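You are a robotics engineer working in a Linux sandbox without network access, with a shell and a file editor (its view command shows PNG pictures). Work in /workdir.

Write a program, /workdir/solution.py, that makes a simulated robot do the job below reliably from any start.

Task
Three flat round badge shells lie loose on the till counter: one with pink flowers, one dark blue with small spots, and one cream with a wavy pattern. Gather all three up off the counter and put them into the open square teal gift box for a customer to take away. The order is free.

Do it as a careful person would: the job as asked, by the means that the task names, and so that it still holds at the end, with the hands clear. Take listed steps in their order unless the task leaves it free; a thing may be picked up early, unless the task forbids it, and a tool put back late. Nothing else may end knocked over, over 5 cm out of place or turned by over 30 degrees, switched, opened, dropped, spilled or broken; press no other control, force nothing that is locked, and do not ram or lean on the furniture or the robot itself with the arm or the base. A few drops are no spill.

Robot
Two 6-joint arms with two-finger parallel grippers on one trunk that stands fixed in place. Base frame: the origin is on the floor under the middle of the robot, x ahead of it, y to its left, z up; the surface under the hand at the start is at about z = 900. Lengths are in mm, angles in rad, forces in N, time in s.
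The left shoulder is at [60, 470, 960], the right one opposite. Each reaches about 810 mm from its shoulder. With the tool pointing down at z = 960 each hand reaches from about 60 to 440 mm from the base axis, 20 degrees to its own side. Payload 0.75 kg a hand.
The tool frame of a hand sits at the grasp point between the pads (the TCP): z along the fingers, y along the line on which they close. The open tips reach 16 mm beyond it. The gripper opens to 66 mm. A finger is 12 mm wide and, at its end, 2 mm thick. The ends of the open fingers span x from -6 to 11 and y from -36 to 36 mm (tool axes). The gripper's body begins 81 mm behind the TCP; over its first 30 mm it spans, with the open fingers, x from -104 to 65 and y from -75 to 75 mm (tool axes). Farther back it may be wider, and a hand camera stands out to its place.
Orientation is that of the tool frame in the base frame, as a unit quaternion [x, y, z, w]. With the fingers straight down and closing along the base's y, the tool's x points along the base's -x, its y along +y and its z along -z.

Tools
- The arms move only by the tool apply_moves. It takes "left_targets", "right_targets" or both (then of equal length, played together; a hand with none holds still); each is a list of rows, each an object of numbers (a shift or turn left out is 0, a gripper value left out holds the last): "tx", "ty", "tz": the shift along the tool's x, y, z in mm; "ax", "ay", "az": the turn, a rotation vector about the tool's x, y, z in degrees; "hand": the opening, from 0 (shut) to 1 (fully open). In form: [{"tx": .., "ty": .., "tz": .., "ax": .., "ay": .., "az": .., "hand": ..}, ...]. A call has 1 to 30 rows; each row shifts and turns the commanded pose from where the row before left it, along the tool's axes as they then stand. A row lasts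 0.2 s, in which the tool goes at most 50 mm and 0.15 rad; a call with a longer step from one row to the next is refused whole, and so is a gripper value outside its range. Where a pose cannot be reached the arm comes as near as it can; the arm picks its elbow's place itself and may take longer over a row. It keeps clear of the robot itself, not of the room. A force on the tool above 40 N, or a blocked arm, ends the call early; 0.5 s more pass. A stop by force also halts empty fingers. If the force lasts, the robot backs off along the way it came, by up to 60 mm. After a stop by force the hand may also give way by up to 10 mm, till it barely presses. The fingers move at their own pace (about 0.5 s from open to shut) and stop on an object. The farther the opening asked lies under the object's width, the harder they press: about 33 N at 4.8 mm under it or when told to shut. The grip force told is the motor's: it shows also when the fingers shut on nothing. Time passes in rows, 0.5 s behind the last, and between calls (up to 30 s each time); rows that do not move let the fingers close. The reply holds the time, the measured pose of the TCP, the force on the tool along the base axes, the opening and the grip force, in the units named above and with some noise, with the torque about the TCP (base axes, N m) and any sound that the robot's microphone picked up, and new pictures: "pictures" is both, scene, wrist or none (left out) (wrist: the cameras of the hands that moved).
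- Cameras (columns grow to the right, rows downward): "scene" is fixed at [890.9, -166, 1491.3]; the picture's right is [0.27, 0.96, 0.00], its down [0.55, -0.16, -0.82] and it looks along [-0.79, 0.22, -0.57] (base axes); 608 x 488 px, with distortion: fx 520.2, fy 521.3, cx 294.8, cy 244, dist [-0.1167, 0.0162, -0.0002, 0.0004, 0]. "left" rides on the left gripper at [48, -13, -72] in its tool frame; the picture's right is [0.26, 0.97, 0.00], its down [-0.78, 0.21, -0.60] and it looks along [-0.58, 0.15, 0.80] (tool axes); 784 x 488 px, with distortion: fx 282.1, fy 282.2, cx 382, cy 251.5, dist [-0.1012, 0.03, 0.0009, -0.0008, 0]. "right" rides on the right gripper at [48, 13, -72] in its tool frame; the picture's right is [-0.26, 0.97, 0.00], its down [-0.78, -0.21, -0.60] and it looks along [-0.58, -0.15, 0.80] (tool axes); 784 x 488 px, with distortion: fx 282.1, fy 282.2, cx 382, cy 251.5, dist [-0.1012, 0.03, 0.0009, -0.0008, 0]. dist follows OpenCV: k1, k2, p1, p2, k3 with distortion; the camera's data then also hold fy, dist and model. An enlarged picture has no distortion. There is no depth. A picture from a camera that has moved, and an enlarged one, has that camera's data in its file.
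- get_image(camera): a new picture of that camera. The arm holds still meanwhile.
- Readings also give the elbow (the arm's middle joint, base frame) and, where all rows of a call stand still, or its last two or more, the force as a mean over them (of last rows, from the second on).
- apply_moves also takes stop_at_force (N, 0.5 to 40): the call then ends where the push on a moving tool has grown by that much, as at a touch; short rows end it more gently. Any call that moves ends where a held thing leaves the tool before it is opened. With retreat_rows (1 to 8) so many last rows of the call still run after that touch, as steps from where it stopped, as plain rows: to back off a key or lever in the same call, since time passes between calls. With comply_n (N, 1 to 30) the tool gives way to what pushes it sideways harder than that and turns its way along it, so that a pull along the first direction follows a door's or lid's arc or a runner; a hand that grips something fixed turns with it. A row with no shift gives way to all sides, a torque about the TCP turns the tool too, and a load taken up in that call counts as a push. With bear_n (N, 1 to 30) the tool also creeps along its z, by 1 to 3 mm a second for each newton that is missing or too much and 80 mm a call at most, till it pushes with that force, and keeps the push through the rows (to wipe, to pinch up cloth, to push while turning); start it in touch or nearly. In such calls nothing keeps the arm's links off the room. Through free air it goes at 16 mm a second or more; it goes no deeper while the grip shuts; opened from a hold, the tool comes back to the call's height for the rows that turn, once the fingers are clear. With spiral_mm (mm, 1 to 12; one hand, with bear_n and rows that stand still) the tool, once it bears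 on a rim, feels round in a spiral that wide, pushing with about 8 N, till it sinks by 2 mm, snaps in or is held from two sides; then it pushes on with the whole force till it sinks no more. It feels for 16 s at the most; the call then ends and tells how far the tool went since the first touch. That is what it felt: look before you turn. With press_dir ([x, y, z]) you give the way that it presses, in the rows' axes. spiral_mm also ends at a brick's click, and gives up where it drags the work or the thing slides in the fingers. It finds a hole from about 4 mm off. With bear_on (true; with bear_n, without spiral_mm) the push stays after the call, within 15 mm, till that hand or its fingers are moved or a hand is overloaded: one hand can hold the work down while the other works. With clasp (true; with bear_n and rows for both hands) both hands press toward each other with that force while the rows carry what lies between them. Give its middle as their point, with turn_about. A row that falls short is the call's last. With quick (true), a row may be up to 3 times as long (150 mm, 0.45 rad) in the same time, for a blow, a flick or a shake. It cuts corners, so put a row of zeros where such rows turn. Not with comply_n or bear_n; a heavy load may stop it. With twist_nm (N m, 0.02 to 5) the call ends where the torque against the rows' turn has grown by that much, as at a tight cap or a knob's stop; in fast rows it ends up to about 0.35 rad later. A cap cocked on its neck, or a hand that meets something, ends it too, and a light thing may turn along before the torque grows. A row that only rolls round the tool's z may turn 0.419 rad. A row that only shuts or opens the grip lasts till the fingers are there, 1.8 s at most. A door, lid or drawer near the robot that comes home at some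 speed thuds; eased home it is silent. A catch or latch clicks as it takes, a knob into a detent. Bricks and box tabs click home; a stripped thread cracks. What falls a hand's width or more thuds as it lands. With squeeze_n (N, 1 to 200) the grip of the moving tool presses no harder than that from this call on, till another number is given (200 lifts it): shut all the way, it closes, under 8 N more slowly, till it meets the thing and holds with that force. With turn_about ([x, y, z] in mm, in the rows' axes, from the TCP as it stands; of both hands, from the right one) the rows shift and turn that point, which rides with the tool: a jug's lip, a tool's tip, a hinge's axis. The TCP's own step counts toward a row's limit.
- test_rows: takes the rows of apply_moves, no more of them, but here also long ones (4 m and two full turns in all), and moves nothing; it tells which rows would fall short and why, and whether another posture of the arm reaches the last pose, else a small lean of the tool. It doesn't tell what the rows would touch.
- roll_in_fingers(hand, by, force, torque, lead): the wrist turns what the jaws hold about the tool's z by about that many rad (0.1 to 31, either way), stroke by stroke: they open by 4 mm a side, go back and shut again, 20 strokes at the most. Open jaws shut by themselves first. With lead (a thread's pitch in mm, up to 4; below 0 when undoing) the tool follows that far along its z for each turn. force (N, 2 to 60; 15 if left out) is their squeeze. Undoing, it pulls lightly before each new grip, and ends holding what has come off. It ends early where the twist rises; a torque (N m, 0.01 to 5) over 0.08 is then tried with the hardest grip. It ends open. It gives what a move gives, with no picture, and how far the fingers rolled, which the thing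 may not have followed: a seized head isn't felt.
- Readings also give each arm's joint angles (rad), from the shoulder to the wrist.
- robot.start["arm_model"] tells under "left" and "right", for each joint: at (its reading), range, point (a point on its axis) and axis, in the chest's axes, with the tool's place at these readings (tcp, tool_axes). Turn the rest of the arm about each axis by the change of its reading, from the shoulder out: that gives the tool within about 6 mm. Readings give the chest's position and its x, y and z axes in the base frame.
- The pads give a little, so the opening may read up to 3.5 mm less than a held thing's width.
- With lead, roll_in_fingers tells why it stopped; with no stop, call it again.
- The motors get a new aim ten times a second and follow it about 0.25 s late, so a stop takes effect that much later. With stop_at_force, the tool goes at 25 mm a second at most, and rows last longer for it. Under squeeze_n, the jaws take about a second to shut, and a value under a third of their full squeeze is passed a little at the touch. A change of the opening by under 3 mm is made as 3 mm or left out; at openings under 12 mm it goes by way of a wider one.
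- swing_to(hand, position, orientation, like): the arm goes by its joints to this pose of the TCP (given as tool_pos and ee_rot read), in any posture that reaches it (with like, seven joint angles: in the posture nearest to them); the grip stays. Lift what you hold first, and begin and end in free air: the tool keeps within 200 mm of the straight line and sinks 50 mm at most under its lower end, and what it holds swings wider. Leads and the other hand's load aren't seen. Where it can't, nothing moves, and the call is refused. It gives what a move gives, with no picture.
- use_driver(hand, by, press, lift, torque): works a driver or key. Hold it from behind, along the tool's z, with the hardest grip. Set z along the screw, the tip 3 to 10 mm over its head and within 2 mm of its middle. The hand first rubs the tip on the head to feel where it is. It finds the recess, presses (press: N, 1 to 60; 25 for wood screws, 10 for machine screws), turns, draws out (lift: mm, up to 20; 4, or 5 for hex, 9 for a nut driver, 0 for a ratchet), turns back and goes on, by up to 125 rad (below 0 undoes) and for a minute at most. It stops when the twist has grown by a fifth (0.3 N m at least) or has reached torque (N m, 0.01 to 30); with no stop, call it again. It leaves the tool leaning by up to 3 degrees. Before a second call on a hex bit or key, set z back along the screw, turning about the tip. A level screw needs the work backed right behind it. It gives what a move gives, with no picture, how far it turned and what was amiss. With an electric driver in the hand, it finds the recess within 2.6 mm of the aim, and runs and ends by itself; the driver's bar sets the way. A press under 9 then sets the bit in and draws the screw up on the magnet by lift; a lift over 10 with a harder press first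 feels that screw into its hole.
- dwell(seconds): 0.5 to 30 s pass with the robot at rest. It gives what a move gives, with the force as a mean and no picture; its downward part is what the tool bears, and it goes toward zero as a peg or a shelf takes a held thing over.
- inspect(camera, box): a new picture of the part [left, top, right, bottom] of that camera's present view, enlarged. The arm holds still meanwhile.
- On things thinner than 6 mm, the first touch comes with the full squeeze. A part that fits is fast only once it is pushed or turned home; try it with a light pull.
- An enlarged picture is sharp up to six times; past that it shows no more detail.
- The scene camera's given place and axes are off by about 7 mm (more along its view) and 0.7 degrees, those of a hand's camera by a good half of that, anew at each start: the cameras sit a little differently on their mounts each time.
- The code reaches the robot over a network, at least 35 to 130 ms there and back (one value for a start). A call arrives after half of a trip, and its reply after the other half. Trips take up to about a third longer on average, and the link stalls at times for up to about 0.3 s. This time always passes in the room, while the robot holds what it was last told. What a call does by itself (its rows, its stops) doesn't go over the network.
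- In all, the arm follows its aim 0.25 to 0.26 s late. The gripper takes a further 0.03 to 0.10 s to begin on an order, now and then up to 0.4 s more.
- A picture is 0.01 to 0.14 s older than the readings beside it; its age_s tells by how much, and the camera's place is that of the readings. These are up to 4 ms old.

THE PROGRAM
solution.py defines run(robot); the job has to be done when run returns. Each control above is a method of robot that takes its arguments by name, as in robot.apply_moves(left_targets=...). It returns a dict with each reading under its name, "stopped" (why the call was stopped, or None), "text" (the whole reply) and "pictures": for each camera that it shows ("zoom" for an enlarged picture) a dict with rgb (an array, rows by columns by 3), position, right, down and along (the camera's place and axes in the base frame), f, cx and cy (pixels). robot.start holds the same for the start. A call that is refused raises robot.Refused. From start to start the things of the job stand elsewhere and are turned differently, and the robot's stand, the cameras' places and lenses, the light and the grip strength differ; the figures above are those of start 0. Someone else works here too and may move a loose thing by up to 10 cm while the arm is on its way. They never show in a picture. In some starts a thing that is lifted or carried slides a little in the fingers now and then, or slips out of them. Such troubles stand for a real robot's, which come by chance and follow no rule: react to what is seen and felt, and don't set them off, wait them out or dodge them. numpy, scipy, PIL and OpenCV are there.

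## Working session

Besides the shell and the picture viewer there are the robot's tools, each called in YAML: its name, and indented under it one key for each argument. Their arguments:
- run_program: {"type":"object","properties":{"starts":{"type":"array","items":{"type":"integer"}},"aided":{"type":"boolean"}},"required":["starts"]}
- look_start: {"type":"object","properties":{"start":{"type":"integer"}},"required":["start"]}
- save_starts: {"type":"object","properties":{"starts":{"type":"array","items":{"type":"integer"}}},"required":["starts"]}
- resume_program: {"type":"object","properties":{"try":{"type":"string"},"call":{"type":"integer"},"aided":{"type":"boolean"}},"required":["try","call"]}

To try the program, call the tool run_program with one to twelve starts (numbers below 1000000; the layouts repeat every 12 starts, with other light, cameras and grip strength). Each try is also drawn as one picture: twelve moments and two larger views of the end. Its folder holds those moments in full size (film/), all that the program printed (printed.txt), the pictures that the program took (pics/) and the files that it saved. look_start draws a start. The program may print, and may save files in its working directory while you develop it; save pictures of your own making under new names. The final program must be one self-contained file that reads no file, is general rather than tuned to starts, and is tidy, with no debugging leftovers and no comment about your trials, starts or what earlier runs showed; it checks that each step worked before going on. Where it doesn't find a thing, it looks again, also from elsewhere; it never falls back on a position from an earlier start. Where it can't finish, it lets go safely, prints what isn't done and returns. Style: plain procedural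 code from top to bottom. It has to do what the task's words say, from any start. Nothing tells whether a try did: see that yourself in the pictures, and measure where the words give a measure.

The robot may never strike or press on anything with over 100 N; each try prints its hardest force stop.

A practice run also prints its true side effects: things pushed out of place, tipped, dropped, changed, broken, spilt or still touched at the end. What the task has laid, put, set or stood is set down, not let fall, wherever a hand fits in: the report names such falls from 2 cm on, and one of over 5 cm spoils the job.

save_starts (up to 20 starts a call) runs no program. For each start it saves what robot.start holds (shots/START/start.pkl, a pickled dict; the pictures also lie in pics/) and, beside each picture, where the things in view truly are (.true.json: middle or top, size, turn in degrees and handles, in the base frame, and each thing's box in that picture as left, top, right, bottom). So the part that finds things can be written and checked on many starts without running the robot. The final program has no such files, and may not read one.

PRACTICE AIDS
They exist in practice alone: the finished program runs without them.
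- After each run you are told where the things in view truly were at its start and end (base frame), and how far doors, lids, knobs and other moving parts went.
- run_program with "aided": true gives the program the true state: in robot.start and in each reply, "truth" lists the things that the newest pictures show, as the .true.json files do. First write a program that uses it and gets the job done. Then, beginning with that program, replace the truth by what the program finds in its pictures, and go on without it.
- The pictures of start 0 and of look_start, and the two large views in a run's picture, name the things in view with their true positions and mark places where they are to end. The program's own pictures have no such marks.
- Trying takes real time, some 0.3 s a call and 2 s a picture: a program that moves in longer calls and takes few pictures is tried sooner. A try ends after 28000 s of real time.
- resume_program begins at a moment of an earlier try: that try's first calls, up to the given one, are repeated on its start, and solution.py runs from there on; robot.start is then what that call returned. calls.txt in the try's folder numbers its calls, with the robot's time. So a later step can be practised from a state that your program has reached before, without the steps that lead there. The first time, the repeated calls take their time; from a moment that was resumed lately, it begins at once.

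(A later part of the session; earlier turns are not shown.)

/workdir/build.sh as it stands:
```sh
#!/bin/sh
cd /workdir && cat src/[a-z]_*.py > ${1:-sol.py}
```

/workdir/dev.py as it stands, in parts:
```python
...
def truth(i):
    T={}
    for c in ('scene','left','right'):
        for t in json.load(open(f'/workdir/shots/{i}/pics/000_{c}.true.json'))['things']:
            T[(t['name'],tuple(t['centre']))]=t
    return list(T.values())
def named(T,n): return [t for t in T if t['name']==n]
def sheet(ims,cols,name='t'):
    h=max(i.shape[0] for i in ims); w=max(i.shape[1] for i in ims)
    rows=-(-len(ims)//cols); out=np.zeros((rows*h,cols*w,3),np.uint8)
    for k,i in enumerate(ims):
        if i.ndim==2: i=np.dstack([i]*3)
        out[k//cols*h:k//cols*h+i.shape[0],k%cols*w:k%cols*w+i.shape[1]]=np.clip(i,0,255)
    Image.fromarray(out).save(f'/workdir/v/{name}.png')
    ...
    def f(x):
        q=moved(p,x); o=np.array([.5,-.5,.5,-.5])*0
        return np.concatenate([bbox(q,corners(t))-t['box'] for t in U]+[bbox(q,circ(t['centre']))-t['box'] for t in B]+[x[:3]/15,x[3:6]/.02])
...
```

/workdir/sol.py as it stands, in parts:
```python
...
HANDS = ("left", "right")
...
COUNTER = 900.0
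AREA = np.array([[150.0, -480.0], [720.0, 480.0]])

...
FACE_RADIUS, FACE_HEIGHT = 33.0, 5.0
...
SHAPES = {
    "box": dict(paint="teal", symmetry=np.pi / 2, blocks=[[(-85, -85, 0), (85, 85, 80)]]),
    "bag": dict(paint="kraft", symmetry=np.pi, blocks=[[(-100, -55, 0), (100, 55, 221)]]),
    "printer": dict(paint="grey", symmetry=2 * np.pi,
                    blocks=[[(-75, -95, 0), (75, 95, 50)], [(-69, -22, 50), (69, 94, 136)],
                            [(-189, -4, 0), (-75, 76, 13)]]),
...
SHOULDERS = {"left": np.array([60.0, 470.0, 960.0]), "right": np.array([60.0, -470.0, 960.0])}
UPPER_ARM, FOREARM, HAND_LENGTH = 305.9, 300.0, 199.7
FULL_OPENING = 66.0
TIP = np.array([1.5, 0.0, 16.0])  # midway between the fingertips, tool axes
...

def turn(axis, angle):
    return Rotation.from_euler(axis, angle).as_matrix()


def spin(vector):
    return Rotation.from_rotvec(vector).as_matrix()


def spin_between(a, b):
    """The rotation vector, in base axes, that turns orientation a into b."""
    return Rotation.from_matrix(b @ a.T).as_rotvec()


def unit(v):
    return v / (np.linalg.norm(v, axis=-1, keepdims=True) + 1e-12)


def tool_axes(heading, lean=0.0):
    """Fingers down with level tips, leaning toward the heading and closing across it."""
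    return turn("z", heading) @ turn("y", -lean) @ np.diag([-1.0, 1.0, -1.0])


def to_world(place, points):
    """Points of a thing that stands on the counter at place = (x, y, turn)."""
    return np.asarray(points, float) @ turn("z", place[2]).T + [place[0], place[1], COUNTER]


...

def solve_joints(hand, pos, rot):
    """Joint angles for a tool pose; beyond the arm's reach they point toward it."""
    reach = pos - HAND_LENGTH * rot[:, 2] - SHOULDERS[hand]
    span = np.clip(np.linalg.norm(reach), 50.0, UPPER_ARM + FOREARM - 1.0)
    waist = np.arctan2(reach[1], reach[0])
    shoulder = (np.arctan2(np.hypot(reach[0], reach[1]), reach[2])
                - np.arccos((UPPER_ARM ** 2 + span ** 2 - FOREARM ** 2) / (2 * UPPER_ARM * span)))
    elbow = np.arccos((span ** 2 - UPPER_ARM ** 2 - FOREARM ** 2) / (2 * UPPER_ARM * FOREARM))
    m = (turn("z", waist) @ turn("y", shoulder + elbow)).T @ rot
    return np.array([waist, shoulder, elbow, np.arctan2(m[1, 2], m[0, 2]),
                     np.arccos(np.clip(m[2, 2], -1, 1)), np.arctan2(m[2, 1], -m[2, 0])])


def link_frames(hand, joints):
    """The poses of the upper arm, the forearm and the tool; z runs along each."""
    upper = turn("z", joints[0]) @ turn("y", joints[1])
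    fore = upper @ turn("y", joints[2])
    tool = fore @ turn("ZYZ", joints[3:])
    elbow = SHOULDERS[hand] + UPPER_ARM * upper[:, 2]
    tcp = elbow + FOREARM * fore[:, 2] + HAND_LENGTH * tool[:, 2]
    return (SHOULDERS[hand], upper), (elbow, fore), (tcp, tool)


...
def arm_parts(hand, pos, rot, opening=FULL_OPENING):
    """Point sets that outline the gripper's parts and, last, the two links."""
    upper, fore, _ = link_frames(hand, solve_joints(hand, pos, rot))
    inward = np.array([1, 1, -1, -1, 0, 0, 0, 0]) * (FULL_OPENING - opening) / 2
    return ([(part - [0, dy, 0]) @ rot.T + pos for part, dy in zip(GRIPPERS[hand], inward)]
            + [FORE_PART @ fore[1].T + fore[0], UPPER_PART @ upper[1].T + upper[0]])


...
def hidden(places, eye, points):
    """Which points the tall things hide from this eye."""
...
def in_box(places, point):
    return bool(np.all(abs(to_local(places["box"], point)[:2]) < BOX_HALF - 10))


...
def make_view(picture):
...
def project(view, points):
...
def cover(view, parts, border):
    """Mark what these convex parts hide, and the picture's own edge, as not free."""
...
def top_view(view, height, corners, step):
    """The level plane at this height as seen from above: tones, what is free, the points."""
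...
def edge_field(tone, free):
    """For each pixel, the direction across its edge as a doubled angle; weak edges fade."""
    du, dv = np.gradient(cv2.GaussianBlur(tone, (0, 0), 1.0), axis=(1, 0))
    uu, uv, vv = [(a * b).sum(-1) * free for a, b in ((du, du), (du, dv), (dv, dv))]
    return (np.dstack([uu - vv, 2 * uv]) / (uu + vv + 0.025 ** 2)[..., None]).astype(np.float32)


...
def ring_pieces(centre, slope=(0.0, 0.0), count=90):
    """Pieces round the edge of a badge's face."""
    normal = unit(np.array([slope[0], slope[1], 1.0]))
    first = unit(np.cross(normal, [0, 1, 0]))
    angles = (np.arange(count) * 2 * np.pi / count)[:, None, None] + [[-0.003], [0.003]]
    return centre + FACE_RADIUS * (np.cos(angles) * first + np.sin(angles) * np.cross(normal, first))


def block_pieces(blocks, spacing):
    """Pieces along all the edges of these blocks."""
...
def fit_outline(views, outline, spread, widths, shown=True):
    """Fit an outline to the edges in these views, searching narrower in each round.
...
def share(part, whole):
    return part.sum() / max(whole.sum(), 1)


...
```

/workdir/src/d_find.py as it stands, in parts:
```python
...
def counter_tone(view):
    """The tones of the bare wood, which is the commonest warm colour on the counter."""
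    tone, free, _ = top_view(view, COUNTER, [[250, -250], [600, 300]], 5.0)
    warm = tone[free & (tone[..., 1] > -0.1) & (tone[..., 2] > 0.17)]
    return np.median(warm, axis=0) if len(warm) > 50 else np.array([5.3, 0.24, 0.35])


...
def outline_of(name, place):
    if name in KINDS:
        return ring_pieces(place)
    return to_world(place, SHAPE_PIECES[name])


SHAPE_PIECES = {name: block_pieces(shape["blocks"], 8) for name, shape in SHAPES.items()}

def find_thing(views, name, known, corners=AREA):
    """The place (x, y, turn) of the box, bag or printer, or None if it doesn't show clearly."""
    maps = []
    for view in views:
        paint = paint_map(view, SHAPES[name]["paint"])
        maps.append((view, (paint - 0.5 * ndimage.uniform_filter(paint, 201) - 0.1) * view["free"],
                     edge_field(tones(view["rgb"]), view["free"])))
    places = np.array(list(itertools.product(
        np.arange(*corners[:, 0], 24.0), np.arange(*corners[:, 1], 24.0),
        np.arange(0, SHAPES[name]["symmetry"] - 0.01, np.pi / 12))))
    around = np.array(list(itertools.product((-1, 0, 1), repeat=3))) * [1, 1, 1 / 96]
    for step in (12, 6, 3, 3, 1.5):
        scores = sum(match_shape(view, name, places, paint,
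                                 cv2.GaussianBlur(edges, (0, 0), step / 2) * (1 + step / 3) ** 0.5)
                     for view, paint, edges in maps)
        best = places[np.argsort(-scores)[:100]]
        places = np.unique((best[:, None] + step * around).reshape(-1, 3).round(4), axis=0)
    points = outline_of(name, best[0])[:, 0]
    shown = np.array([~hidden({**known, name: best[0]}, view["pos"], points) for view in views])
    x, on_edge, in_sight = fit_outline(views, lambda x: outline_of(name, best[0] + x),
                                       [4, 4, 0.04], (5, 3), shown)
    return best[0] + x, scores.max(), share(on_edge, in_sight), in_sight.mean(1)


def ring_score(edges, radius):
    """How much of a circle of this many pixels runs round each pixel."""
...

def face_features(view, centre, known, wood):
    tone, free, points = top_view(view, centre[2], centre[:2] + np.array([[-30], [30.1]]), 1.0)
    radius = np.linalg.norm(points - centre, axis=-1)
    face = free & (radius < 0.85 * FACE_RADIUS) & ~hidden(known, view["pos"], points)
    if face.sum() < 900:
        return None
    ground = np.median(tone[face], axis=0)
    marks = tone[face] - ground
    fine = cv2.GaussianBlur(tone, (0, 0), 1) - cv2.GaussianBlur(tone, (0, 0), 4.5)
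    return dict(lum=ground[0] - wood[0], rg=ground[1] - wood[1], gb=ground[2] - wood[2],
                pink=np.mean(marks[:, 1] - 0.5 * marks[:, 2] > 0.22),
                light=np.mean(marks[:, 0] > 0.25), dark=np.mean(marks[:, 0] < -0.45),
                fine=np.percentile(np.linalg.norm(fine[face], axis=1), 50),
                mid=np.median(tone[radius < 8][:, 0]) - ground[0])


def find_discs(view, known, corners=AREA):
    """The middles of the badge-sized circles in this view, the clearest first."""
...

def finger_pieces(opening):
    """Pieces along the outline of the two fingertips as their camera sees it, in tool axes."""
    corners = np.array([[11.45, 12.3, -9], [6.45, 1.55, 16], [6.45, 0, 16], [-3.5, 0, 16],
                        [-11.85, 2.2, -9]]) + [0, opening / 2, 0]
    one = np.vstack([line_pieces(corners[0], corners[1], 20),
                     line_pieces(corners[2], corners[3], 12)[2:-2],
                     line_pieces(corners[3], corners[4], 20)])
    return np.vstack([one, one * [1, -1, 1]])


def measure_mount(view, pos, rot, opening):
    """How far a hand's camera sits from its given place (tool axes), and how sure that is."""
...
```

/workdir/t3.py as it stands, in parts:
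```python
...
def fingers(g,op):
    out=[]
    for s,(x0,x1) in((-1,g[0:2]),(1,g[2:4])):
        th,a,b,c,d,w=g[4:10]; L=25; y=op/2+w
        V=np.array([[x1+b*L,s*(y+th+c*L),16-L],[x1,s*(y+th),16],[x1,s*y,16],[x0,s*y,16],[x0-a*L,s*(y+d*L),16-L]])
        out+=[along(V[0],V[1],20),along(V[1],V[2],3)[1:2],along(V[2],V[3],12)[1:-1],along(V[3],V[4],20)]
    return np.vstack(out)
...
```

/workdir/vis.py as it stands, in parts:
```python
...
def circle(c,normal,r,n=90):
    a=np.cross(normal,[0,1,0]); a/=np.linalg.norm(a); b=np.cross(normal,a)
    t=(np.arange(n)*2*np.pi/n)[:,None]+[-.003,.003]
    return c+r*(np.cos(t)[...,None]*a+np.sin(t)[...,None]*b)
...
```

```bash
cd /workdir && python - <<'EOF'
s=open('src/b_geom.py').read()
a=s.index('def turn(axis'); b=s.index('def unit(')
s=s[:a]+'''def spin(vector):
    """The rotation matrix of a rotation vector."""
    return cv2.Rodrigues(np.array(vector, float))[0]


def turn(axis, angle):
    return spin([angle * (axis == name) for name in "xyz"])


def spin_between(a, b):
    """The rotation vector, in base axes, that turns orientation a into b."""
    return Rotation.from_matrix(b @ a.T).as_rotvec()


'''+s[b:]
s=s.replace('''tool = fore @ turn("ZYZ", joints[3:])''','''tool = fore @ turn("z", joints[3]) @ turn("y", joints[4]) @ turn("z", joints[5])''')
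a=s.index('def tool_axes'); b=s.index('def to_world')
s=s[:a]+'''def tool_pose(aim):
    """The TCP and tool axes for an aim (x, y, z, heading, lean) of the fingertips.

    The fingers point down with their tips level, lean toward the heading and close across it.
    """
    rot = turn("z", aim[3]) @ turn("y", -aim[4]) @ np.diag([-1.0, 1.0, -1.0])
    return aim[:3] - rot @ TIP, rot


def backed(aim, distance):
    """The aim drawn back along the fingers."""
    return aim - distance * np.r_[tool_pose(aim)[1][:, 2], 0, 0]


'''+s[b:]
s=s.replace('''def solve_joints(hand, pos, rot):
    """Joint angles for a tool pose; beyond the arm's reach they point toward it."""
    reach = pos - HAND_LENGTH * rot[:, 2] - SHOULDERS[hand]
''','''def wrist_reach(hand, pos, rot):
    return pos - HAND_LENGTH * rot[:, 2] - SHOULDERS[hand]


def solve_joints(hand, pos, rot):
    """Joint angles for a tool pose; beyond the arm's reach they point toward it."""
    reach = wrist_reach(hand, pos, rot)
''')
open('src/b_geom.py','w').write(s)

s=open('src/a_head.py').read()
s=s.replace('AREA = np.array([[150.0, -480.0], [720.0, 480.0]])','''AREA = np.array([[230.0, -480.0], [700.0, 400.0]])
BADGE_AREA = np.array([[150.0, -380.0], [660.0, 380.0]])''')
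open('src/a_head.py','w').write(s)

s=open('src/d_find.py').read()
a=s.index('def face_features'); b=s.index('def finger_pieces')
s=s[:a]+'''def find_discs(view, known, height, corners):
    """The middles of the level, badge-sized circles at about this height, the clearest first."""
    step = 1.5
    tone, free, points = top_view(view, height, corners, step)
    edges = edge_field(tone, free & ~hidden(known, view["pos"], points))
    score = np.max([ring_score(edges, k * FACE_RADIUS / step) for k in (0.94, 1.0, 1.06, 1.12)], 0)
    peaks = (score == ndimage.maximum_filter(score, 21)) & (score > 0.33)
    discs = []
    for middle in points[peaks][np.argsort(-score[peaks])][:10]:
        moves = np.array([[1, 0, 0], [0, 1, 0], middle - view["pos"]])
        pixels_per_mm = view["focal"][0] / np.linalg.norm(moves[2])
        x, on_edge, in_sight = fit_outline(
            [view], lambda x: ring_pieces(middle + x[:3] @ moves, x[3:]),
            [3, 3, 0.06, 0.06, 0.06], (3 + 2 * pixels_per_mm, 3, 2),
            ~hidden(known, view["pos"], ring_pieces(middle)[:, 0]))
        if share(on_edge, in_sight) > 0.7 and in_sight.mean() > 0.4:
            discs.append(middle + [x[0], x[1], 0])
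    return discs


def badge_kind(view, known, middle, wood):
    """Which badge this disc is by its print, or None."""
    tone, free, points = top_view(view, middle[2], middle[:2] + np.array([[-30], [30]]), 1.0)
    radius = np.linalg.norm(points - middle, axis=-1)
    face = free & (radius < 0.85 * FACE_RADIUS) & ~hidden(known, view["pos"], points)
    if face.sum() < 900:
        return None
    ground = np.median(tone[face], axis=0)
    marks = tone[face] - ground
    bright, red, yellow = ground - wood
    light, dark = np.mean(marks[:, 0] > 0.25), np.mean(marks[:, 0] < -0.45)
    pink = np.mean(marks[:, 1] - 0.5 * marks[:, 2] > 0.22)
    fine = cv2.GaussianBlur(tone, (0, 0), 1) - cv2.GaussianBlur(tone, (0, 0), 4.5)
    printed = np.median(np.linalg.norm(fine[face], axis=1)) > 0.025
    core = np.mean(abs(tone[face & (radius < 9)][:, 0] - ground[0]) > 0.3) if face[30, 30] else 0
    note("disc", view["name"], middle, bright, red, yellow, light, dark, pink, printed, core)
    if not printed or core > 0.6:
        return None
    if bright > -0.15 and red < -0.03 and light < 0.05 and dark < 0.16:
        return "flowered" if pink > 0.06 else "cream"
    if bright < 0 and yellow < -0.45 and red > -0.7 and 0.04 < light < 0.2 and dark < 0.05:
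        return "dark blue"
    return None


def find_badges(view, known):
    """The middle of each badge's face that shows in this view, by kind."""
    wood, found = counter_tone(view), {}
    for middle in find_discs(view, known, COUNTER + FACE_HEIGHT, BADGE_AREA):
        found.setdefault(badge_kind(view, known, middle, wood), middle)
    found.pop(None, None)
    return found


'''+s[b:]
s=s.replace('''SHAPE_PIECES = {name: block_pieces(shape["blocks"], 8) for name, shape in SHAPES.items()}''','''SHAPE_PIECES = {name: block_pieces(shape["blocks"], 8 if name == "box" else 16)
                for name, shape in SHAPES.items()}''')
s=s.replace('''    return best[0] + x, scores.max(), share(on_edge, in_sight), in_sight.mean(1)
''','''    note("thing", name, best[0] + x, scores.max(), share(on_edge, in_sight), in_sight.mean(1))
    return best[0] + x if scores.max() > 0.6 and share(on_edge, in_sight) > 0.35 else None
''')
open('src/d_find.py','w').write(s)
EOF
cat > src/a_note.py <<'EOF'


def note(*things):
    print(*[np.round(t, 2) if isinstance(t, (float, np.floating, np.ndarray)) else t for t in things])
EOF
cat > src/e_look.py <<'EOF'


# ---------------------------------------------------------------- lining up the cameras

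def read_pose(cell, hand):
    reply = cell["reply"]
    return (np.array(reply[hand + "_tool_pos"], float),
            Rotation.from_quat(reply[hand + "_ee_rot"]).as_matrix())


def true_pose(cell, hand):
    """The tool's pose as read, with the error that its camera has shown."""
    pos, rot = read_pose(cell, hand)
    return pos + cell["errors"][hand][:3], spin(cell["errors"][hand][3:]) @ rot


def opening_of(cell, hand):
    return cell["reply"][hand + "_opening"]


def moved_view(view, error):
    """The view shifted by error[:3] and turned about its pivot by error[3:]."""
    twist, pivot = spin(error[3:]), view["pivot"] + error[:3]
    return dict(view, pivot=pivot, pos=pivot + twist @ (view["pos"] - view["pivot"]),
                axes=twist @ view["axes"])


def correct(cell, view, error):
    """Take over a newly found error of this view's camera, for the view and from now on."""
    old = cell["errors"][view["name"]]
    cell["errors"][view["name"]] = np.r_[
        old[:3] + error[:3], spin_between(np.eye(3), spin(error[3:]) @ spin(old[3:]))]
    view.update(moved_view(view, error))


def camera_view(cell, camera):
    """The camera's picture in the last reply, placed as well as is known, the robot masked."""
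    view = make_view(cell["reply"]["pictures"][camera])
    view.update(name=camera, pivot=view["pos"])
    if camera in HANDS:
        arm, (pos, rot) = cell[camera], read_pose(cell, camera)
        if arm["mount_fit"] < 0.93 and opening_of(cell, camera) > FULL_OPENING - 1:
            mount, fit = measure_mount(view, pos, rot, opening_of(cell, camera))
            if fit > arm["mount_fit"]:
                arm.update(mount=mount, mount_fit=fit)
        view.update(pos=view["pos"] + rot @ arm["mount"], pivot=pos)
    parts = [part for hand in HANDS
             for part in arm_parts(hand, *true_pose(cell, hand), opening_of(cell, hand))]
    return cover(moved_view(view, cell["errors"][camera]), parts, 3)


def on_level(view, uv, height):
    """The points at this height that show at these pixels."""
    lens = np.array([[view["focal"][0], 0, view["mid"][0]],
                     [0, view["focal"][1], view["mid"][1]], [0, 0, 1]])
    flat = cv2.undistortPoints(np.reshape(uv, (-1, 1, 2)), lens, view["dist"])[:, 0]
    rays = np.column_stack([flat, np.ones(len(flat))]) @ view["axes"].T
    return view["pos"] + rays * ((height - view["pos"][2]) / rays[:, 2:])


def merge_badges(cell, views, known):
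    """The badges in all these views, each view being brought onto those before it."""
    badges = {}
    for view in views:
        found = find_badges(view, known)
        pixels = {kind: project(view, middle) for kind, middle in found.items()}
        shared = [kind for kind in found
                  if kind in badges and np.linalg.norm(found[kind] - badges[kind]) < 80]
        if shared:
            def costs(error):
                misses = [project(moved_view(view, error), badges[k]) - pixels[k] for k in shared]
                return np.r_[np.ravel(misses) / 1.5, error / FAR_OFF]
            correct(cell, view, least_squares(costs, np.zeros(6), x_scale=FAR_OFF).x)
        for kind, uv in pixels.items():
            badges.setdefault(kind, on_level(view, uv, COUNTER + FACE_HEIGHT)[0])
    return badges


def align(cell, views, camera_slack, slack, widths):
    """Move the views and the things in slack until their outlines lie on the pictures' edges.

    Gives for each thing the share of its visible outline that does, and the share in sight.
    """
    places = cell["places"]
    names = [name for name in slack if name in places]
    outlines = [outline_of(name, places[name]) for name in names]
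    owners = np.repeat(names, [len(pieces) for pieces in outlines])
    shown = np.array([~hidden(places, view["pos"], np.vstack(outlines)[:, 0]) for view in views])

    def split(x):
        return x[:6 * len(views)].reshape(-1, 6), x[6 * len(views):].reshape(-1, 3)

    def outline(x):
        errors, moves = split(x)
        pieces = np.vstack([outline_of(name, places[name] + move) for name, move in zip(names, moves)])
        return np.array([(pieces - view["pivot"] - error[:3]) @ spin(error[3:]) + view["pivot"]
                         for view, error in zip(views, errors)])

    spread = np.concatenate([camera_slack] * len(views) + [slack[name] for name in names])
    x, on_edge, in_sight = fit_outline(views, outline, spread, widths, shown)
    errors, moves = split(x)
    for view, error in zip(views, errors):
        correct(cell, view, error)
    for name, move in zip(names, moves):
        places[name] = places[name] + move
    note("align", [v["name"] for v in views], (errors * [1, 1, 1, 57.3, 57.3, 57.3]).round(1).tolist())
    return {name: (share(on_edge[:, owners == name], in_sight[:, owners == name]),
                   in_sight[:, owners == name].mean()) for name in names}


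def still_there(views, name, known):
    """Whether a tall thing's outline shows where it was last seen."""
    shown = np.array([~hidden(known, view["pos"], outline_of(name, known[name])[:, 0]) for view in views])
    x, on_edge, in_sight = fit_outline(views, lambda x: outline_of(name, known[name] + x),
                                       [3, 3, 0.02], (5, 3), shown)
    note("still", name, x, share(on_edge, in_sight), in_sight.mean(1))
    return share(on_edge, in_sight) > 0.45 and np.linalg.norm(x[:2]) < 8


def update_places(cell, views):
    """Find the badges and the tall things anew in views taken at one moment."""
    places = cell["places"]
    for name in KINDS:
        places.pop(name, None)
    places.update(merge_badges(cell, views, places))
    for name in SHAPES:
        if name not in places or not still_there(views, name, places):
            places.pop(name, None)
            place = find_thing(views, name, places)
            if place is not None:
                places[name] = place
    if "box" in places:
        slack = {"box": [5, 5, 0.03], "printer": [5, 5, 0.03]}
        slack.update({kind: [5, 5, 5 if in_box(places, places[kind]) else 0.3]
                      for kind in KINDS if kind in places})
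        note(align(cell, views, FAR_OFF / 3, slack, (6, 4, 2)))
EOF
cat >> src/a_head.py <<'EOF'

# How far a camera may be from where it is read to be: shift, and turn about the TCP.
FAR_OFF = np.array([12.0, 12.0, 8.0, 0.06, 0.06, 0.06])
EOF
./build.sh; cat > t15.py <<'EOF'
from dev import *
import sol
from sol import *
import glob,sys,time
SH={3:(50,-50),10:(50,50),11:(0,-50)}
R=[(int(f.split('start')[1].split('/')[0]),pickle.load(open(f,'rb'))[0]) for f in sorted(glob.glob('runs/00[67]_*/log.pkl'))]
if sys.argv[1:]: R=[r for r in R if str(r[0]) in sys.argv[1:]]
else: sol.note=lambda *a:(a[0]=='thing' and print('     ',a[1],np.round(a[3:5],2),a[5]))
ims=[]
for i,r in R:
    cell=dict(reply=r,places={},errors={c:np.zeros(6) for c in('scene',)+HANDS},**{h:dict(mount=np.zeros(3),mount_fit=0) for h in HANDS})
    t=time.time(); views=[camera_view(cell,c) for c in('scene',)+HANDS]; update_places(cell,views); P=cell['places']
    b=named(truth(i),'open gift box')[0]; sh=np.array(SH.get(i%12,(0,0)))
    T=dict(box=np.r_[b['centre'][:2],np.radians(b['yaw'])],bag=np.r_[sh+[380,-320],0],printer=np.r_[sh+[550,170],0]); out=''
    for k,c in zip(KINDS,badges(i)): out+=' | '+(' %4.1f %4.1f'%tuple(P[k][:2]-c[:2]) if k in P else 'none')
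    for n in T:
        if n not in P: out+=' | none'; continue
        d=P[n]-T[n]; sy=SHAPES[n]['symmetry']; d[2]=np.degrees((d[2]+sy/2)%sy-sy/2); out+=' | %s %4.1f %4.1f %4.1f'%(n[:3],*d)
    print('%2d'%i,out,'%.1fs'%(time.time()-t),*[(cell['errors'][h]*[1,1,1,57,57,57]).round(1) for h in HANDS])
    for v in views:
        im=np.uint8(v['rgb']*(.6+.4*v['free'][...,None])).copy()
        for n in P:
            p=outline_of(n,P[n])[:,0]
            for u in project(v,p[~hidden(P,v['pos'],p)]): cv2.circle(im,np.int32(u*16),12,(255,0,255),-1,cv2.LINE_AA,4)
        ims.append(im)
sheet([i[:,:784] for i in ims[:6]],3)
EOF
python t15.py
```

```text
      box [5.08 0.54] [0.61 0.75 0.61]
      bag [2.23 0.61] [0.37 0.1  0.35]
      printer [3.27 0.52] [0.6  0.55 0.25]
14  |   4.0 -0.7 |   4.8 -2.0 |   4.8 -2.4 | box  4.6 -3.8  0.3 | bag  3.4  0.1 -1.0 | pri  4.8 -0.0  1.1 5.3s [ 1.7  0.1  0.1 -2.  -0.4  1.9] [ 1.5 -0.6  3.5  1.   1.3  0.6]
      box [2.9  0.87] [0.01 0.39 0.31]
      bag [0.91 0.54] [0.1  0.02 0.39]
      printer [3.28 0.47] [0.63 0.56 0.35]
18  |   2.5 -10.0 |   3.2 -9.4 |   3.5 -10.7 | box -0.1 -10.2 -0.5 | bag  2.9 -18.7 -3.2 | pri  4.4 -7.7  0.5 5.1s [0.8 4.7 0.4 1.5 4.1 2.5] [-7.7 -6.4  5.8  2.6 -0.4  0.6]
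      box [5.14 0.62] [0.75 0.5  0.43]
      bag [2.39 0.78] [0.53 0.09 0.39]
      printer [2.63 0.51] [0.55 0.55 0.19]
 0  |   1.4  3.7 |   2.6  2.0 |   3.8  0.3 | box  0.3  0.9 -0.0 | bag -0.9  4.7  1.0 | pri  9.1  4.4  0.5 5.1s [-0.   2.1  8.4  0.1 -0.7 -0.7] [ 2.   1.   4.9 -0.7 -1.2 -0.2]
      box [4.96 0.54] [0.75 0.58 0.6 ]
      bag [1.59 0.5 ] [0.54 0.05 0.35]
      printer [1.92 0.6 ] [0.14 0.54 0.16]
 1  |  17.2  6.2 |  16.7  5.6 |  16.8  4.4 | box 14.7  4.9 -0.4 | bag 20.9 18.8 -0.4 | pri 20.4  5.9  0.3 4.8s [ 5.3 10.3 -0.9 -0.5 -0.3 -3.3] [12.6 -2.7 -1.4 -1.3  1.2 -2.5]
      box [4.92 0.73] [0.75 0.38 0.71]
      bag [2.15 0.64] [0.52 0.11 0.39]
      printer [3.1  0.55] [0.6  0.51 0.46]
15  |  -9.2  2.2 |  -8.0  2.8 |  -6.7  2.8 | box -6.9  0.4  0.5 | bag -9.7  4.2  0.1 | pri -6.0  7.8  2.3 5.3s [-14.6   0.5   5.1  -3.    1.4   1.1] [-11.3   1.1   4.   -0.5   0.6   3.2]
      box [4.87 0.66] [0.75 0.45 0.46]
      bag [1.77 0.49] [0.59 0.05 0.43]
      printer [2.23 0.59] [0.19 0.47 0.27]
16  |   4.5 -10.6 |   5.1 -10.7 |   5.3 -10.9 | box  4.6 -11.8  0.0 | bag 12.2 -11.2  0.3 | pri  7.6 -7.1  1.5 5.4s [ -3.3 -15.4   2.6  -3.2   0.5   3.9] [-0.9 -3.5  5.2 -1.  -4.   0.7]
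      box [3.83 0.46] [0.75 0.54 0.6 ]
      bag [1.91 0.44] [0.58 0.11 0.57]
      printer [2.61 0.59] [0.51 0.5  0.12]
22  |  -7.2  7.8 |  -5.8  8.8 |  -3.9  9.4 | box -3.1  6.3  1.1 | bag -2.3 12.3  1.7 | pri -5.8 16.0  3.2 5.1s [-8.  15.8 -2.6  1.7  0.6 -0.8] [-5.8 10.6  4.8  0.  -0.4 -0. ]
      box [4.81 0.57] [0.75 0.25 0.61]
      bag [1.66 0.53] [0.55 0.   0.3 ]
      printer [2.64 0.54] [0.26 0.55 0.32]
35  |  -7.1 13.4 |  -6.3 12.9 |  -5.6 12.6 | box -7.0 11.3  0.3 | bag  4.2 32.3 -6.8 | pri -5.6 16.6  1.3 5.3s [-13.1  10.9   7.1  -1.4  -1.3   1.4] [-8.7  8.8  1.7 -1.1  0.6 -0. ]
      box [5.6  0.66] [0.75 0.61 0.6 ]
      bag [2.05 0.71] [0.52 0.11 0.38]
      printer [2.88 0.52] [0.45 0.55 0.13]
 5  |  -10.4  6.8 |  -9.3  9.1 |  -9.1  5.9 | box -11.1  6.4  0.0 | bag -12.7 14.0 -1.8 | pri -9.2  7.8  0.3 5.2s [-17.8   5.9   2.1  -3.8   2.1   0.6] [-6.9 -5.6  2.4 -1.9  1.7 -6.6]
      box [3.94 0.42] [0.38 0.52 0.6 ]
      bag [1.31 0.53] [0.61 0.   0.42]
      printer [1.97 0.57] [0.29 0.5  0.2 ]
 7  |  -0.2 -4.2 |  -1.0 -8.3 |   0.3 -10.4 | box -4.4 -8.7 -0.8 | bag -14.0 -10.2 -2.2 | pri -0.0 -6.9 -0.3 5.3s [-6.  -4.4  4.9  1.7 -1.9 -1. ] [-2.6 -6.3  4.3 -2.7  1.4  1.4]
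      box [5.12 0.66] [0.75 0.42 0.63]
      bag [2.08 0.56] [0.59 0.02 0.38]
      printer [2.77 0.44] [0.56 0.5  0.25]
 8  |   1.7 -11.7 |   3.0 -12.0 |   4.6 -12.3 | box  1.4 -12.6  0.3 | bag  4.0 -15.0  1.2 | pri  1.4 -10.1  0.7 4.7s [ -4.7 -12.1  -2.3  -1.2  -0.1   4.4] [-4.  -3.1  1.2 -2.1 -1.6  3.3]
      box [5.95 0.62] [0.61 0.54 0.6 ]
      bag [2.37 0.49] [0.61 0.07 0.42]
      printer [2.4  0.67] [0.33 0.56 0.19]
 9  |   3.9  3.6 |   5.4  2.3 |   6.5  1.7 | box  5.0 -0.1 -0.1 | bag  4.9 -1.2 -0.6 | pri  5.0  5.5  0.6 4.7s [-3.3 -0.8  5.7 -1.5  1.5  3.9] [ 2.8  1.   2.2 -0.3 -1.5  0.5]
```

```bash
cd /workdir && python t15.py 7 9 | grep -v disc
```

```text
thing box [ 335.14 -143.38    0.04] 3.94 0.42 [0.38 0.52 0.6 ]
thing bag [ 366.01 -330.22    3.1 ] 1.31 0.53 [0.61 0.   0.42]
thing printer [547.43 159.14   6.3 ] 1.97 0.57 [0.29 0.5  0.2 ]
align ['scene', 'left', 'right'] [[-7.3, -5.1, 9.3, -0.1, -0.5, 0.0], [-9.0, -3.5, 6.0, 1.4, -1.7, 1.0], [2.1, -0.3, 4.2, 0.1, -0.3, 0.4]]
{'box': (np.float64(0.8598484848484849), np.float64(0.4230769230769231)), 'printer': (np.float64(0.6447368421052632), np.float64(0.3275862068965517)), 'flowered': (np.float64(0.9890710382513661), np.float64(0.6777777777777778)), 'dark blue': (np.float64(0.9027027027027027), np.float64(0.6851851851851852)), 'cream': (np.float64(0.853448275862069), np.float64(0.8592592592592593))}
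 7  |  -0.2 -4.2 |  -1.0 -8.3 |   0.3 -10.4 | box -4.4 -8.7 -0.8 | bag -14.0 -10.2 -2.2 | pri -0.0 -6.9 -0.3 4.9s [-6.  -4.4  4.9  1.7 -1.9 -1. ] [-2.6 -6.3  4.3 -2.7  1.4  1.4]
thing box [345.16 -98.65   0.17] 5.95 0.62 [0.61 0.54 0.6 ]
thing bag [ 384.85 -321.16   -0.01] 2.37 0.49 [0.61 0.07 0.42]
thing printer [553.85 177.83   0.01] 2.4 0.67 [0.33 0.56 0.19]
align ['scene', 'left', 'right'] [[-3.1, 4.4, 1.4, -0.8, -0.1, -0.6], [2.4, -0.8, 2.9, -0.1, 0.4, -0.2], [0.3, 2.0, 0.7, -0.3, 0.2, -0.5]]
{'box': (np.float64(0.9135135135135135), np.float64(0.592948717948718)), 'printer': (np.float64(0.6923076923076923), np.float64(0.35488505747126436)), 'flowered': (np.float64(0.8831168831168831), np.float64(0.8555555555555555)), 'dark blue': (np.float64(0.9740740740740741), np.float64(1.0)), 'cream': (np.float64(0.9434782608695652), np.float64(0.8518518518518519))}
 9  |   3.9  3.6 |   5.4  2.3 |   6.5  1.7 | box  5.0 -0.1 -0.1 | bag  4.9 -1.2 -0.6 | pri  5.0  5.5  0.6 5.0s [-3.3 -0.8  5.7 -1.5  1.5  3.9] [ 2.8  1.   2.2 -0.3 -1.5  0.5]
```

View /workdir/v/t.png

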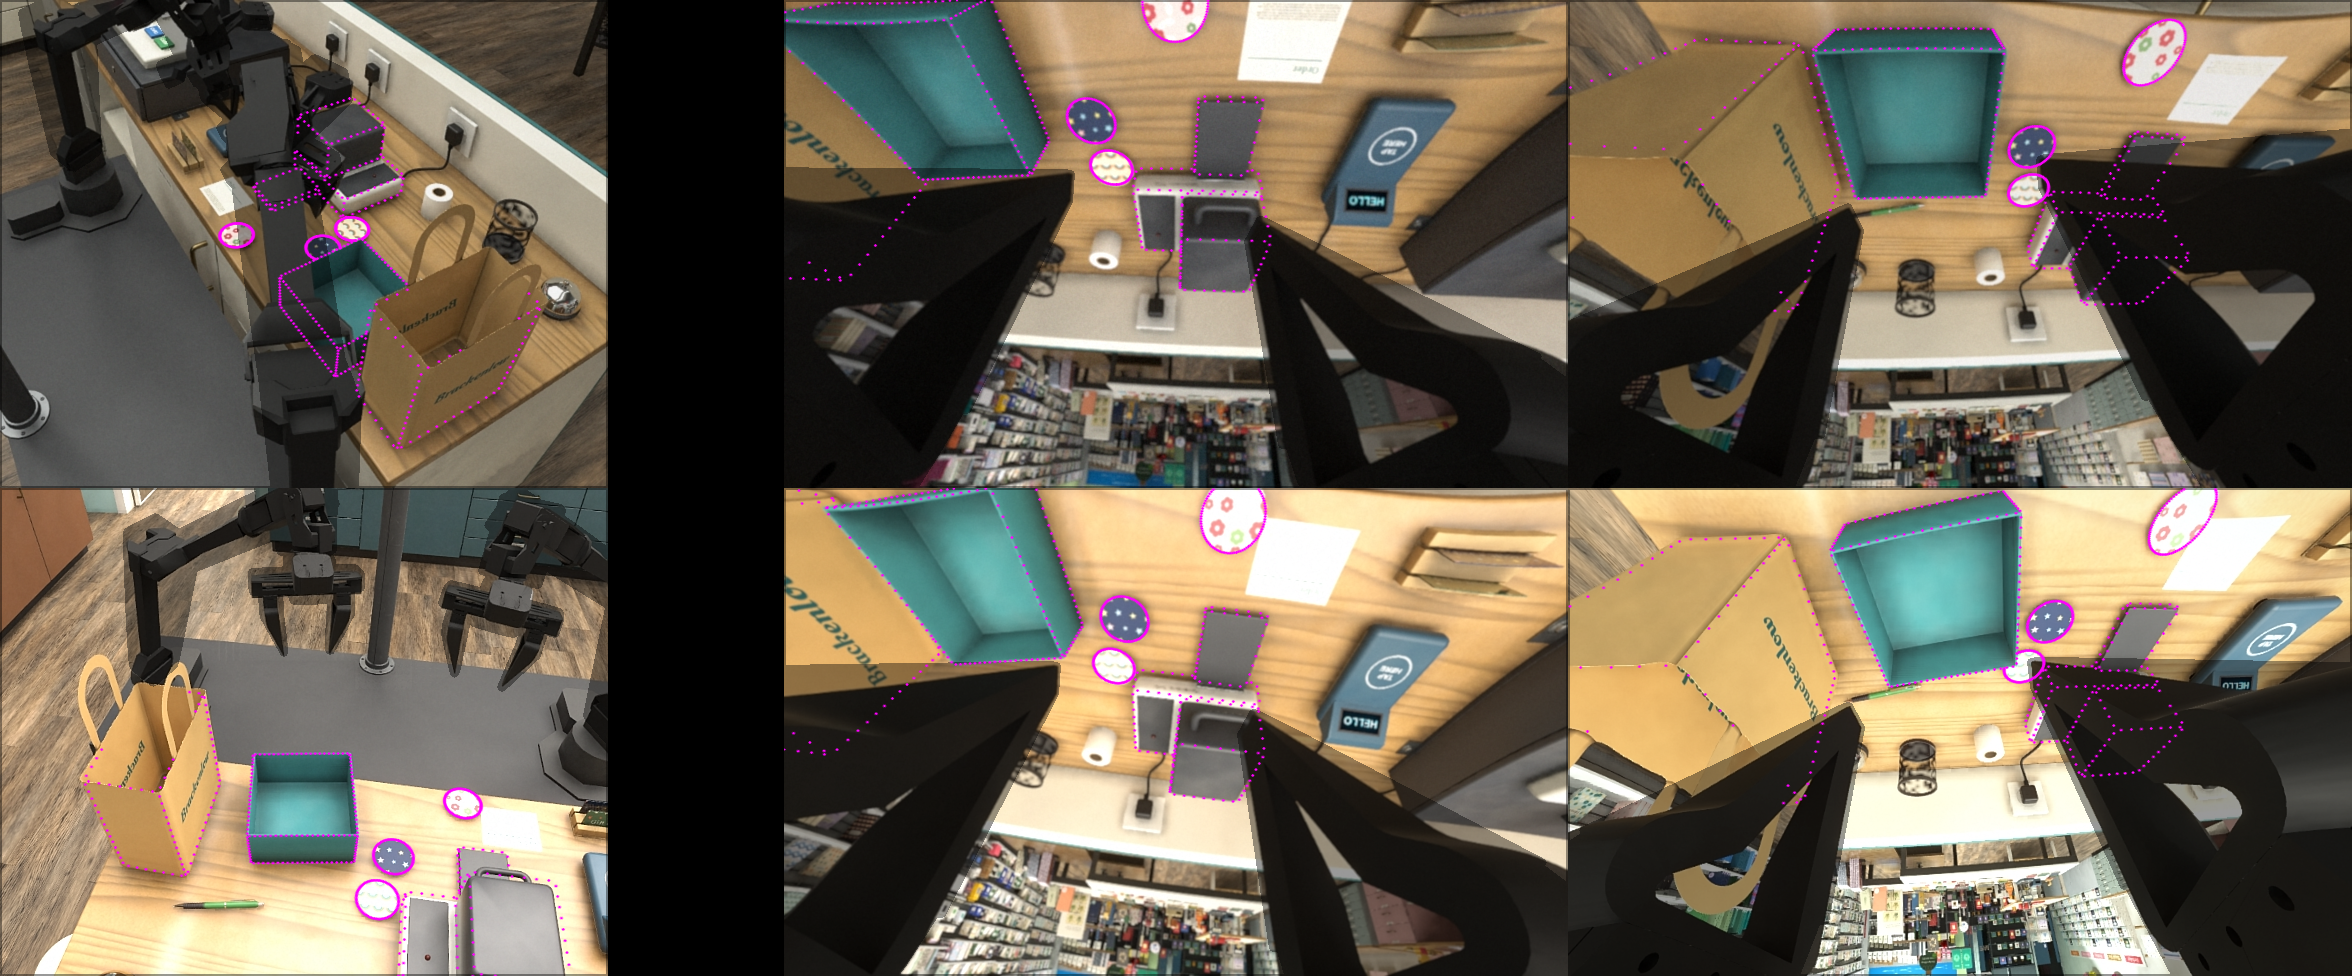

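```bash
cd /workdir && cat > t16.py <<'EOF'
from dev import *
import sol
from sol import *
import glob
sol.note=lambda *a:0
SH={3:(50,-50),10:(50,50),11:(0,-50)}
R=[(int(f.split('start')[1].split('/')[0]),pickle.load(open(f,'rb'))[0]) for f in sorted(glob.glob('runs/00[67]_*/log.pkl'))]
D=[]
for i,r in R:
    cell=dict(reply=r,places={},errors={c:np.zeros(6) for c in('scene',)+HANDS},**{h:dict(mount=np.zeros(3),mount_fit=0) for h in HANDS})
    views=[camera_view(cell,c) for c in('scene',)+HANDS]; update_places(cell,views); P=cell['places']
    b=named(truth(i),'open gift box')[0]; sh=np.array(SH.get(i%12,(0,0)))
    T=dict(box=np.r_[b['centre'][:2],np.radians(b['yaw'])],bag=np.r_[sh+[380,-320],0],printer=np.r_[sh+[550,170],0])
    for k,c in zip(KINDS,badges(i)): T[k]=np.r_[c[:2],905]
    d=np.mean([P[k][:2]-T[k][:2] for k in KINDS],0)
    for v in views: correct(cell,v,np.r_[-d,0,0,0,0])
    cell['places']=T
    q=align(cell,views,FAR_OFF/2,{n:[.3,.3,.003 if n=='box' else .3] for n in KINDS+('box',)},(8,5,3,2))
    print(i,*[(cell['errors'][h]*[1,1,1,57,57,57]).round(1) for h in cell['errors']],np.round([v[0] for v in q.values()],2))
    D.append((i,views,T))
pickle.dump(D,open('v/aligned.pkl','wb'))
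EOF
python t16.py; cat > t17.py <<'EOF'
from dev import *
from sol import *
D=pickle.load(open('v/aligned.pkl','rb'))
for name in('printer','bag','box'):
    g0=np.array(SHAPES[name]['blocks'],float); base=[block_pieces([b],10) for b in g0]
    def model(g): return np.vstack([(P-a[0])/(a[1]-a[0])*(b[1]-b[0])+b[0] for P,a,b in zip(base,g0,g)])
    views=[v for i,vs,T in D for v in vs if i!=35]; pl=[T for i,vs,T in D for v in vs if i!=35]
    shown=np.array([~hidden(T,v['pos'],to_world(T[name],model(g0))[:,0]) for v,T in zip(views,pl)])
    x,on,ins=fit_outline(views,lambda x:np.array([to_world(T[name],model(g0+x.reshape(g0.shape))) for T in pl]),np.full(g0.size,1.),(6,4,3,2),shown)
    print(name,share(on,ins),(g0+x.reshape(g0.shape)).reshape(-1,6).round(1))
EOF
python t17.py
```

```text
14 [-0.5  7.7 20.3 -0.8  0.6 -0.5] [-2.   4.  -3.9 -2.4 -0.5  1.7] [-3.   5.6  2.7  0.5  1.3  0.4] [0.99 0.94 0.99 0.88]
18 [2.5 5.5 6.2 0.2 0.6 0.2] [ 5.9 15.1 -1.3  1.3  5.3  2.6] [-3.8  3.7  5.5  2.4  0.4  1.2] [0.98 0.93 0.98 0.95]
0 [ 5.7  2.7  9.4 -0.6  0.2  0.2] [-0.2  0.1  6.8 -0.  -0.4 -0.4] [-0.1  3.7  6.3 -1.7 -1.5  0.2] [0.95 0.96 0.99 0.91]
1 [-16.    1.8   6.4  -0.4  -0.    0.2] [-5.8  7.  -2.5 -1.1  0.6 -3.1] [-1.5 -8.4 -1.3 -1.4  1.4 -2. ] [0.92 0.97 1.   0.92]
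15 [-2.5  3.2  2.7 -0.5 -0.4 -0.3] [-4.9 -1.8  4.9 -2.8  1.4  0.6] [-7.   7.4  0.  -1.5 -0.2  2.4] [0.94 0.92 0.97 0.88]
16 [-10.7  16.7  -4.5  -0.9  -0.7  -0.5] [-7.1 -3.3  0.7 -3.4  0.6  3.9] [-4.7  9.8  5.3 -1.4 -3.8  0.6] [0.98 0.96 1.   0.96]
22 [ 7.8 17.9 -6.  -1.4  1.1 -0.2] [ 1.1 11.7 -4.   1.4  0.9 -1.9] [-3.2  7.1  4.9 -0.2 -0.4 -0.9] [0.97 0.93 0.99 0.94]
35 [-3.2 -7.7  3.2 -0.9 -0.8  0. ] [-1.1  0.6  2.7 -2.  -0.7  1.2] [-1.5  0.   0.5 -1.6  0.6 -0.2] [0.96 0.94 0.98 0.92]
5 [18.2  1.2  7.9 -0.4  0.1  0.2] [-7.8 -1.7  0.7 -4.   2.1  0.9] [  4.8 -11.8   2.2  -2.2   1.8  -6.3] [0.98 0.96 1.   0.95]
7 [ 0.  10.8 12.6 -0.9 -0.9  0.9] [-4.2  1.9  1.4  1.4 -1.7 -0.1] [-4.4  0.7  0.5 -2.8  0.2  2.4] [0.99 0.91 0.98 0.81]
8 [-8.4 14.7  3.2 -0.9 -0.1 -0.8] [-4.7  0.8 -4.7 -1.5  0.2  4.4] [-0.7  1.2  0.9 -0.8 -0.7  3.7] [0.95 0.87 0.97 0.95]
9 [-9.3 13.2 -2.4 -1.5  0.  -0.4] [-1.   0.8  2.5 -2.2  2.5  3.6] [-2.3  3.5  1.7 -0.9 -1.5  0.2] [0.9  0.97 1.   0.95]
printer 0.8339058395635482 [[ -69.2  -90.8    4.2   72.9   93.2   50.7]
 [ -66.3  -19.7   47.6   67.2   92.2  128.9]
 [-188.4   -3.9    9.6  -68.5   75.     9.8]]
bag 0.7236962488563586 [[-103.4  -58.5    3.1  102.5   57.1  223.6]]
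box 0.9268875982234369 [[-84.9 -85.    0.3  84.9  84.9  79.7]]
```

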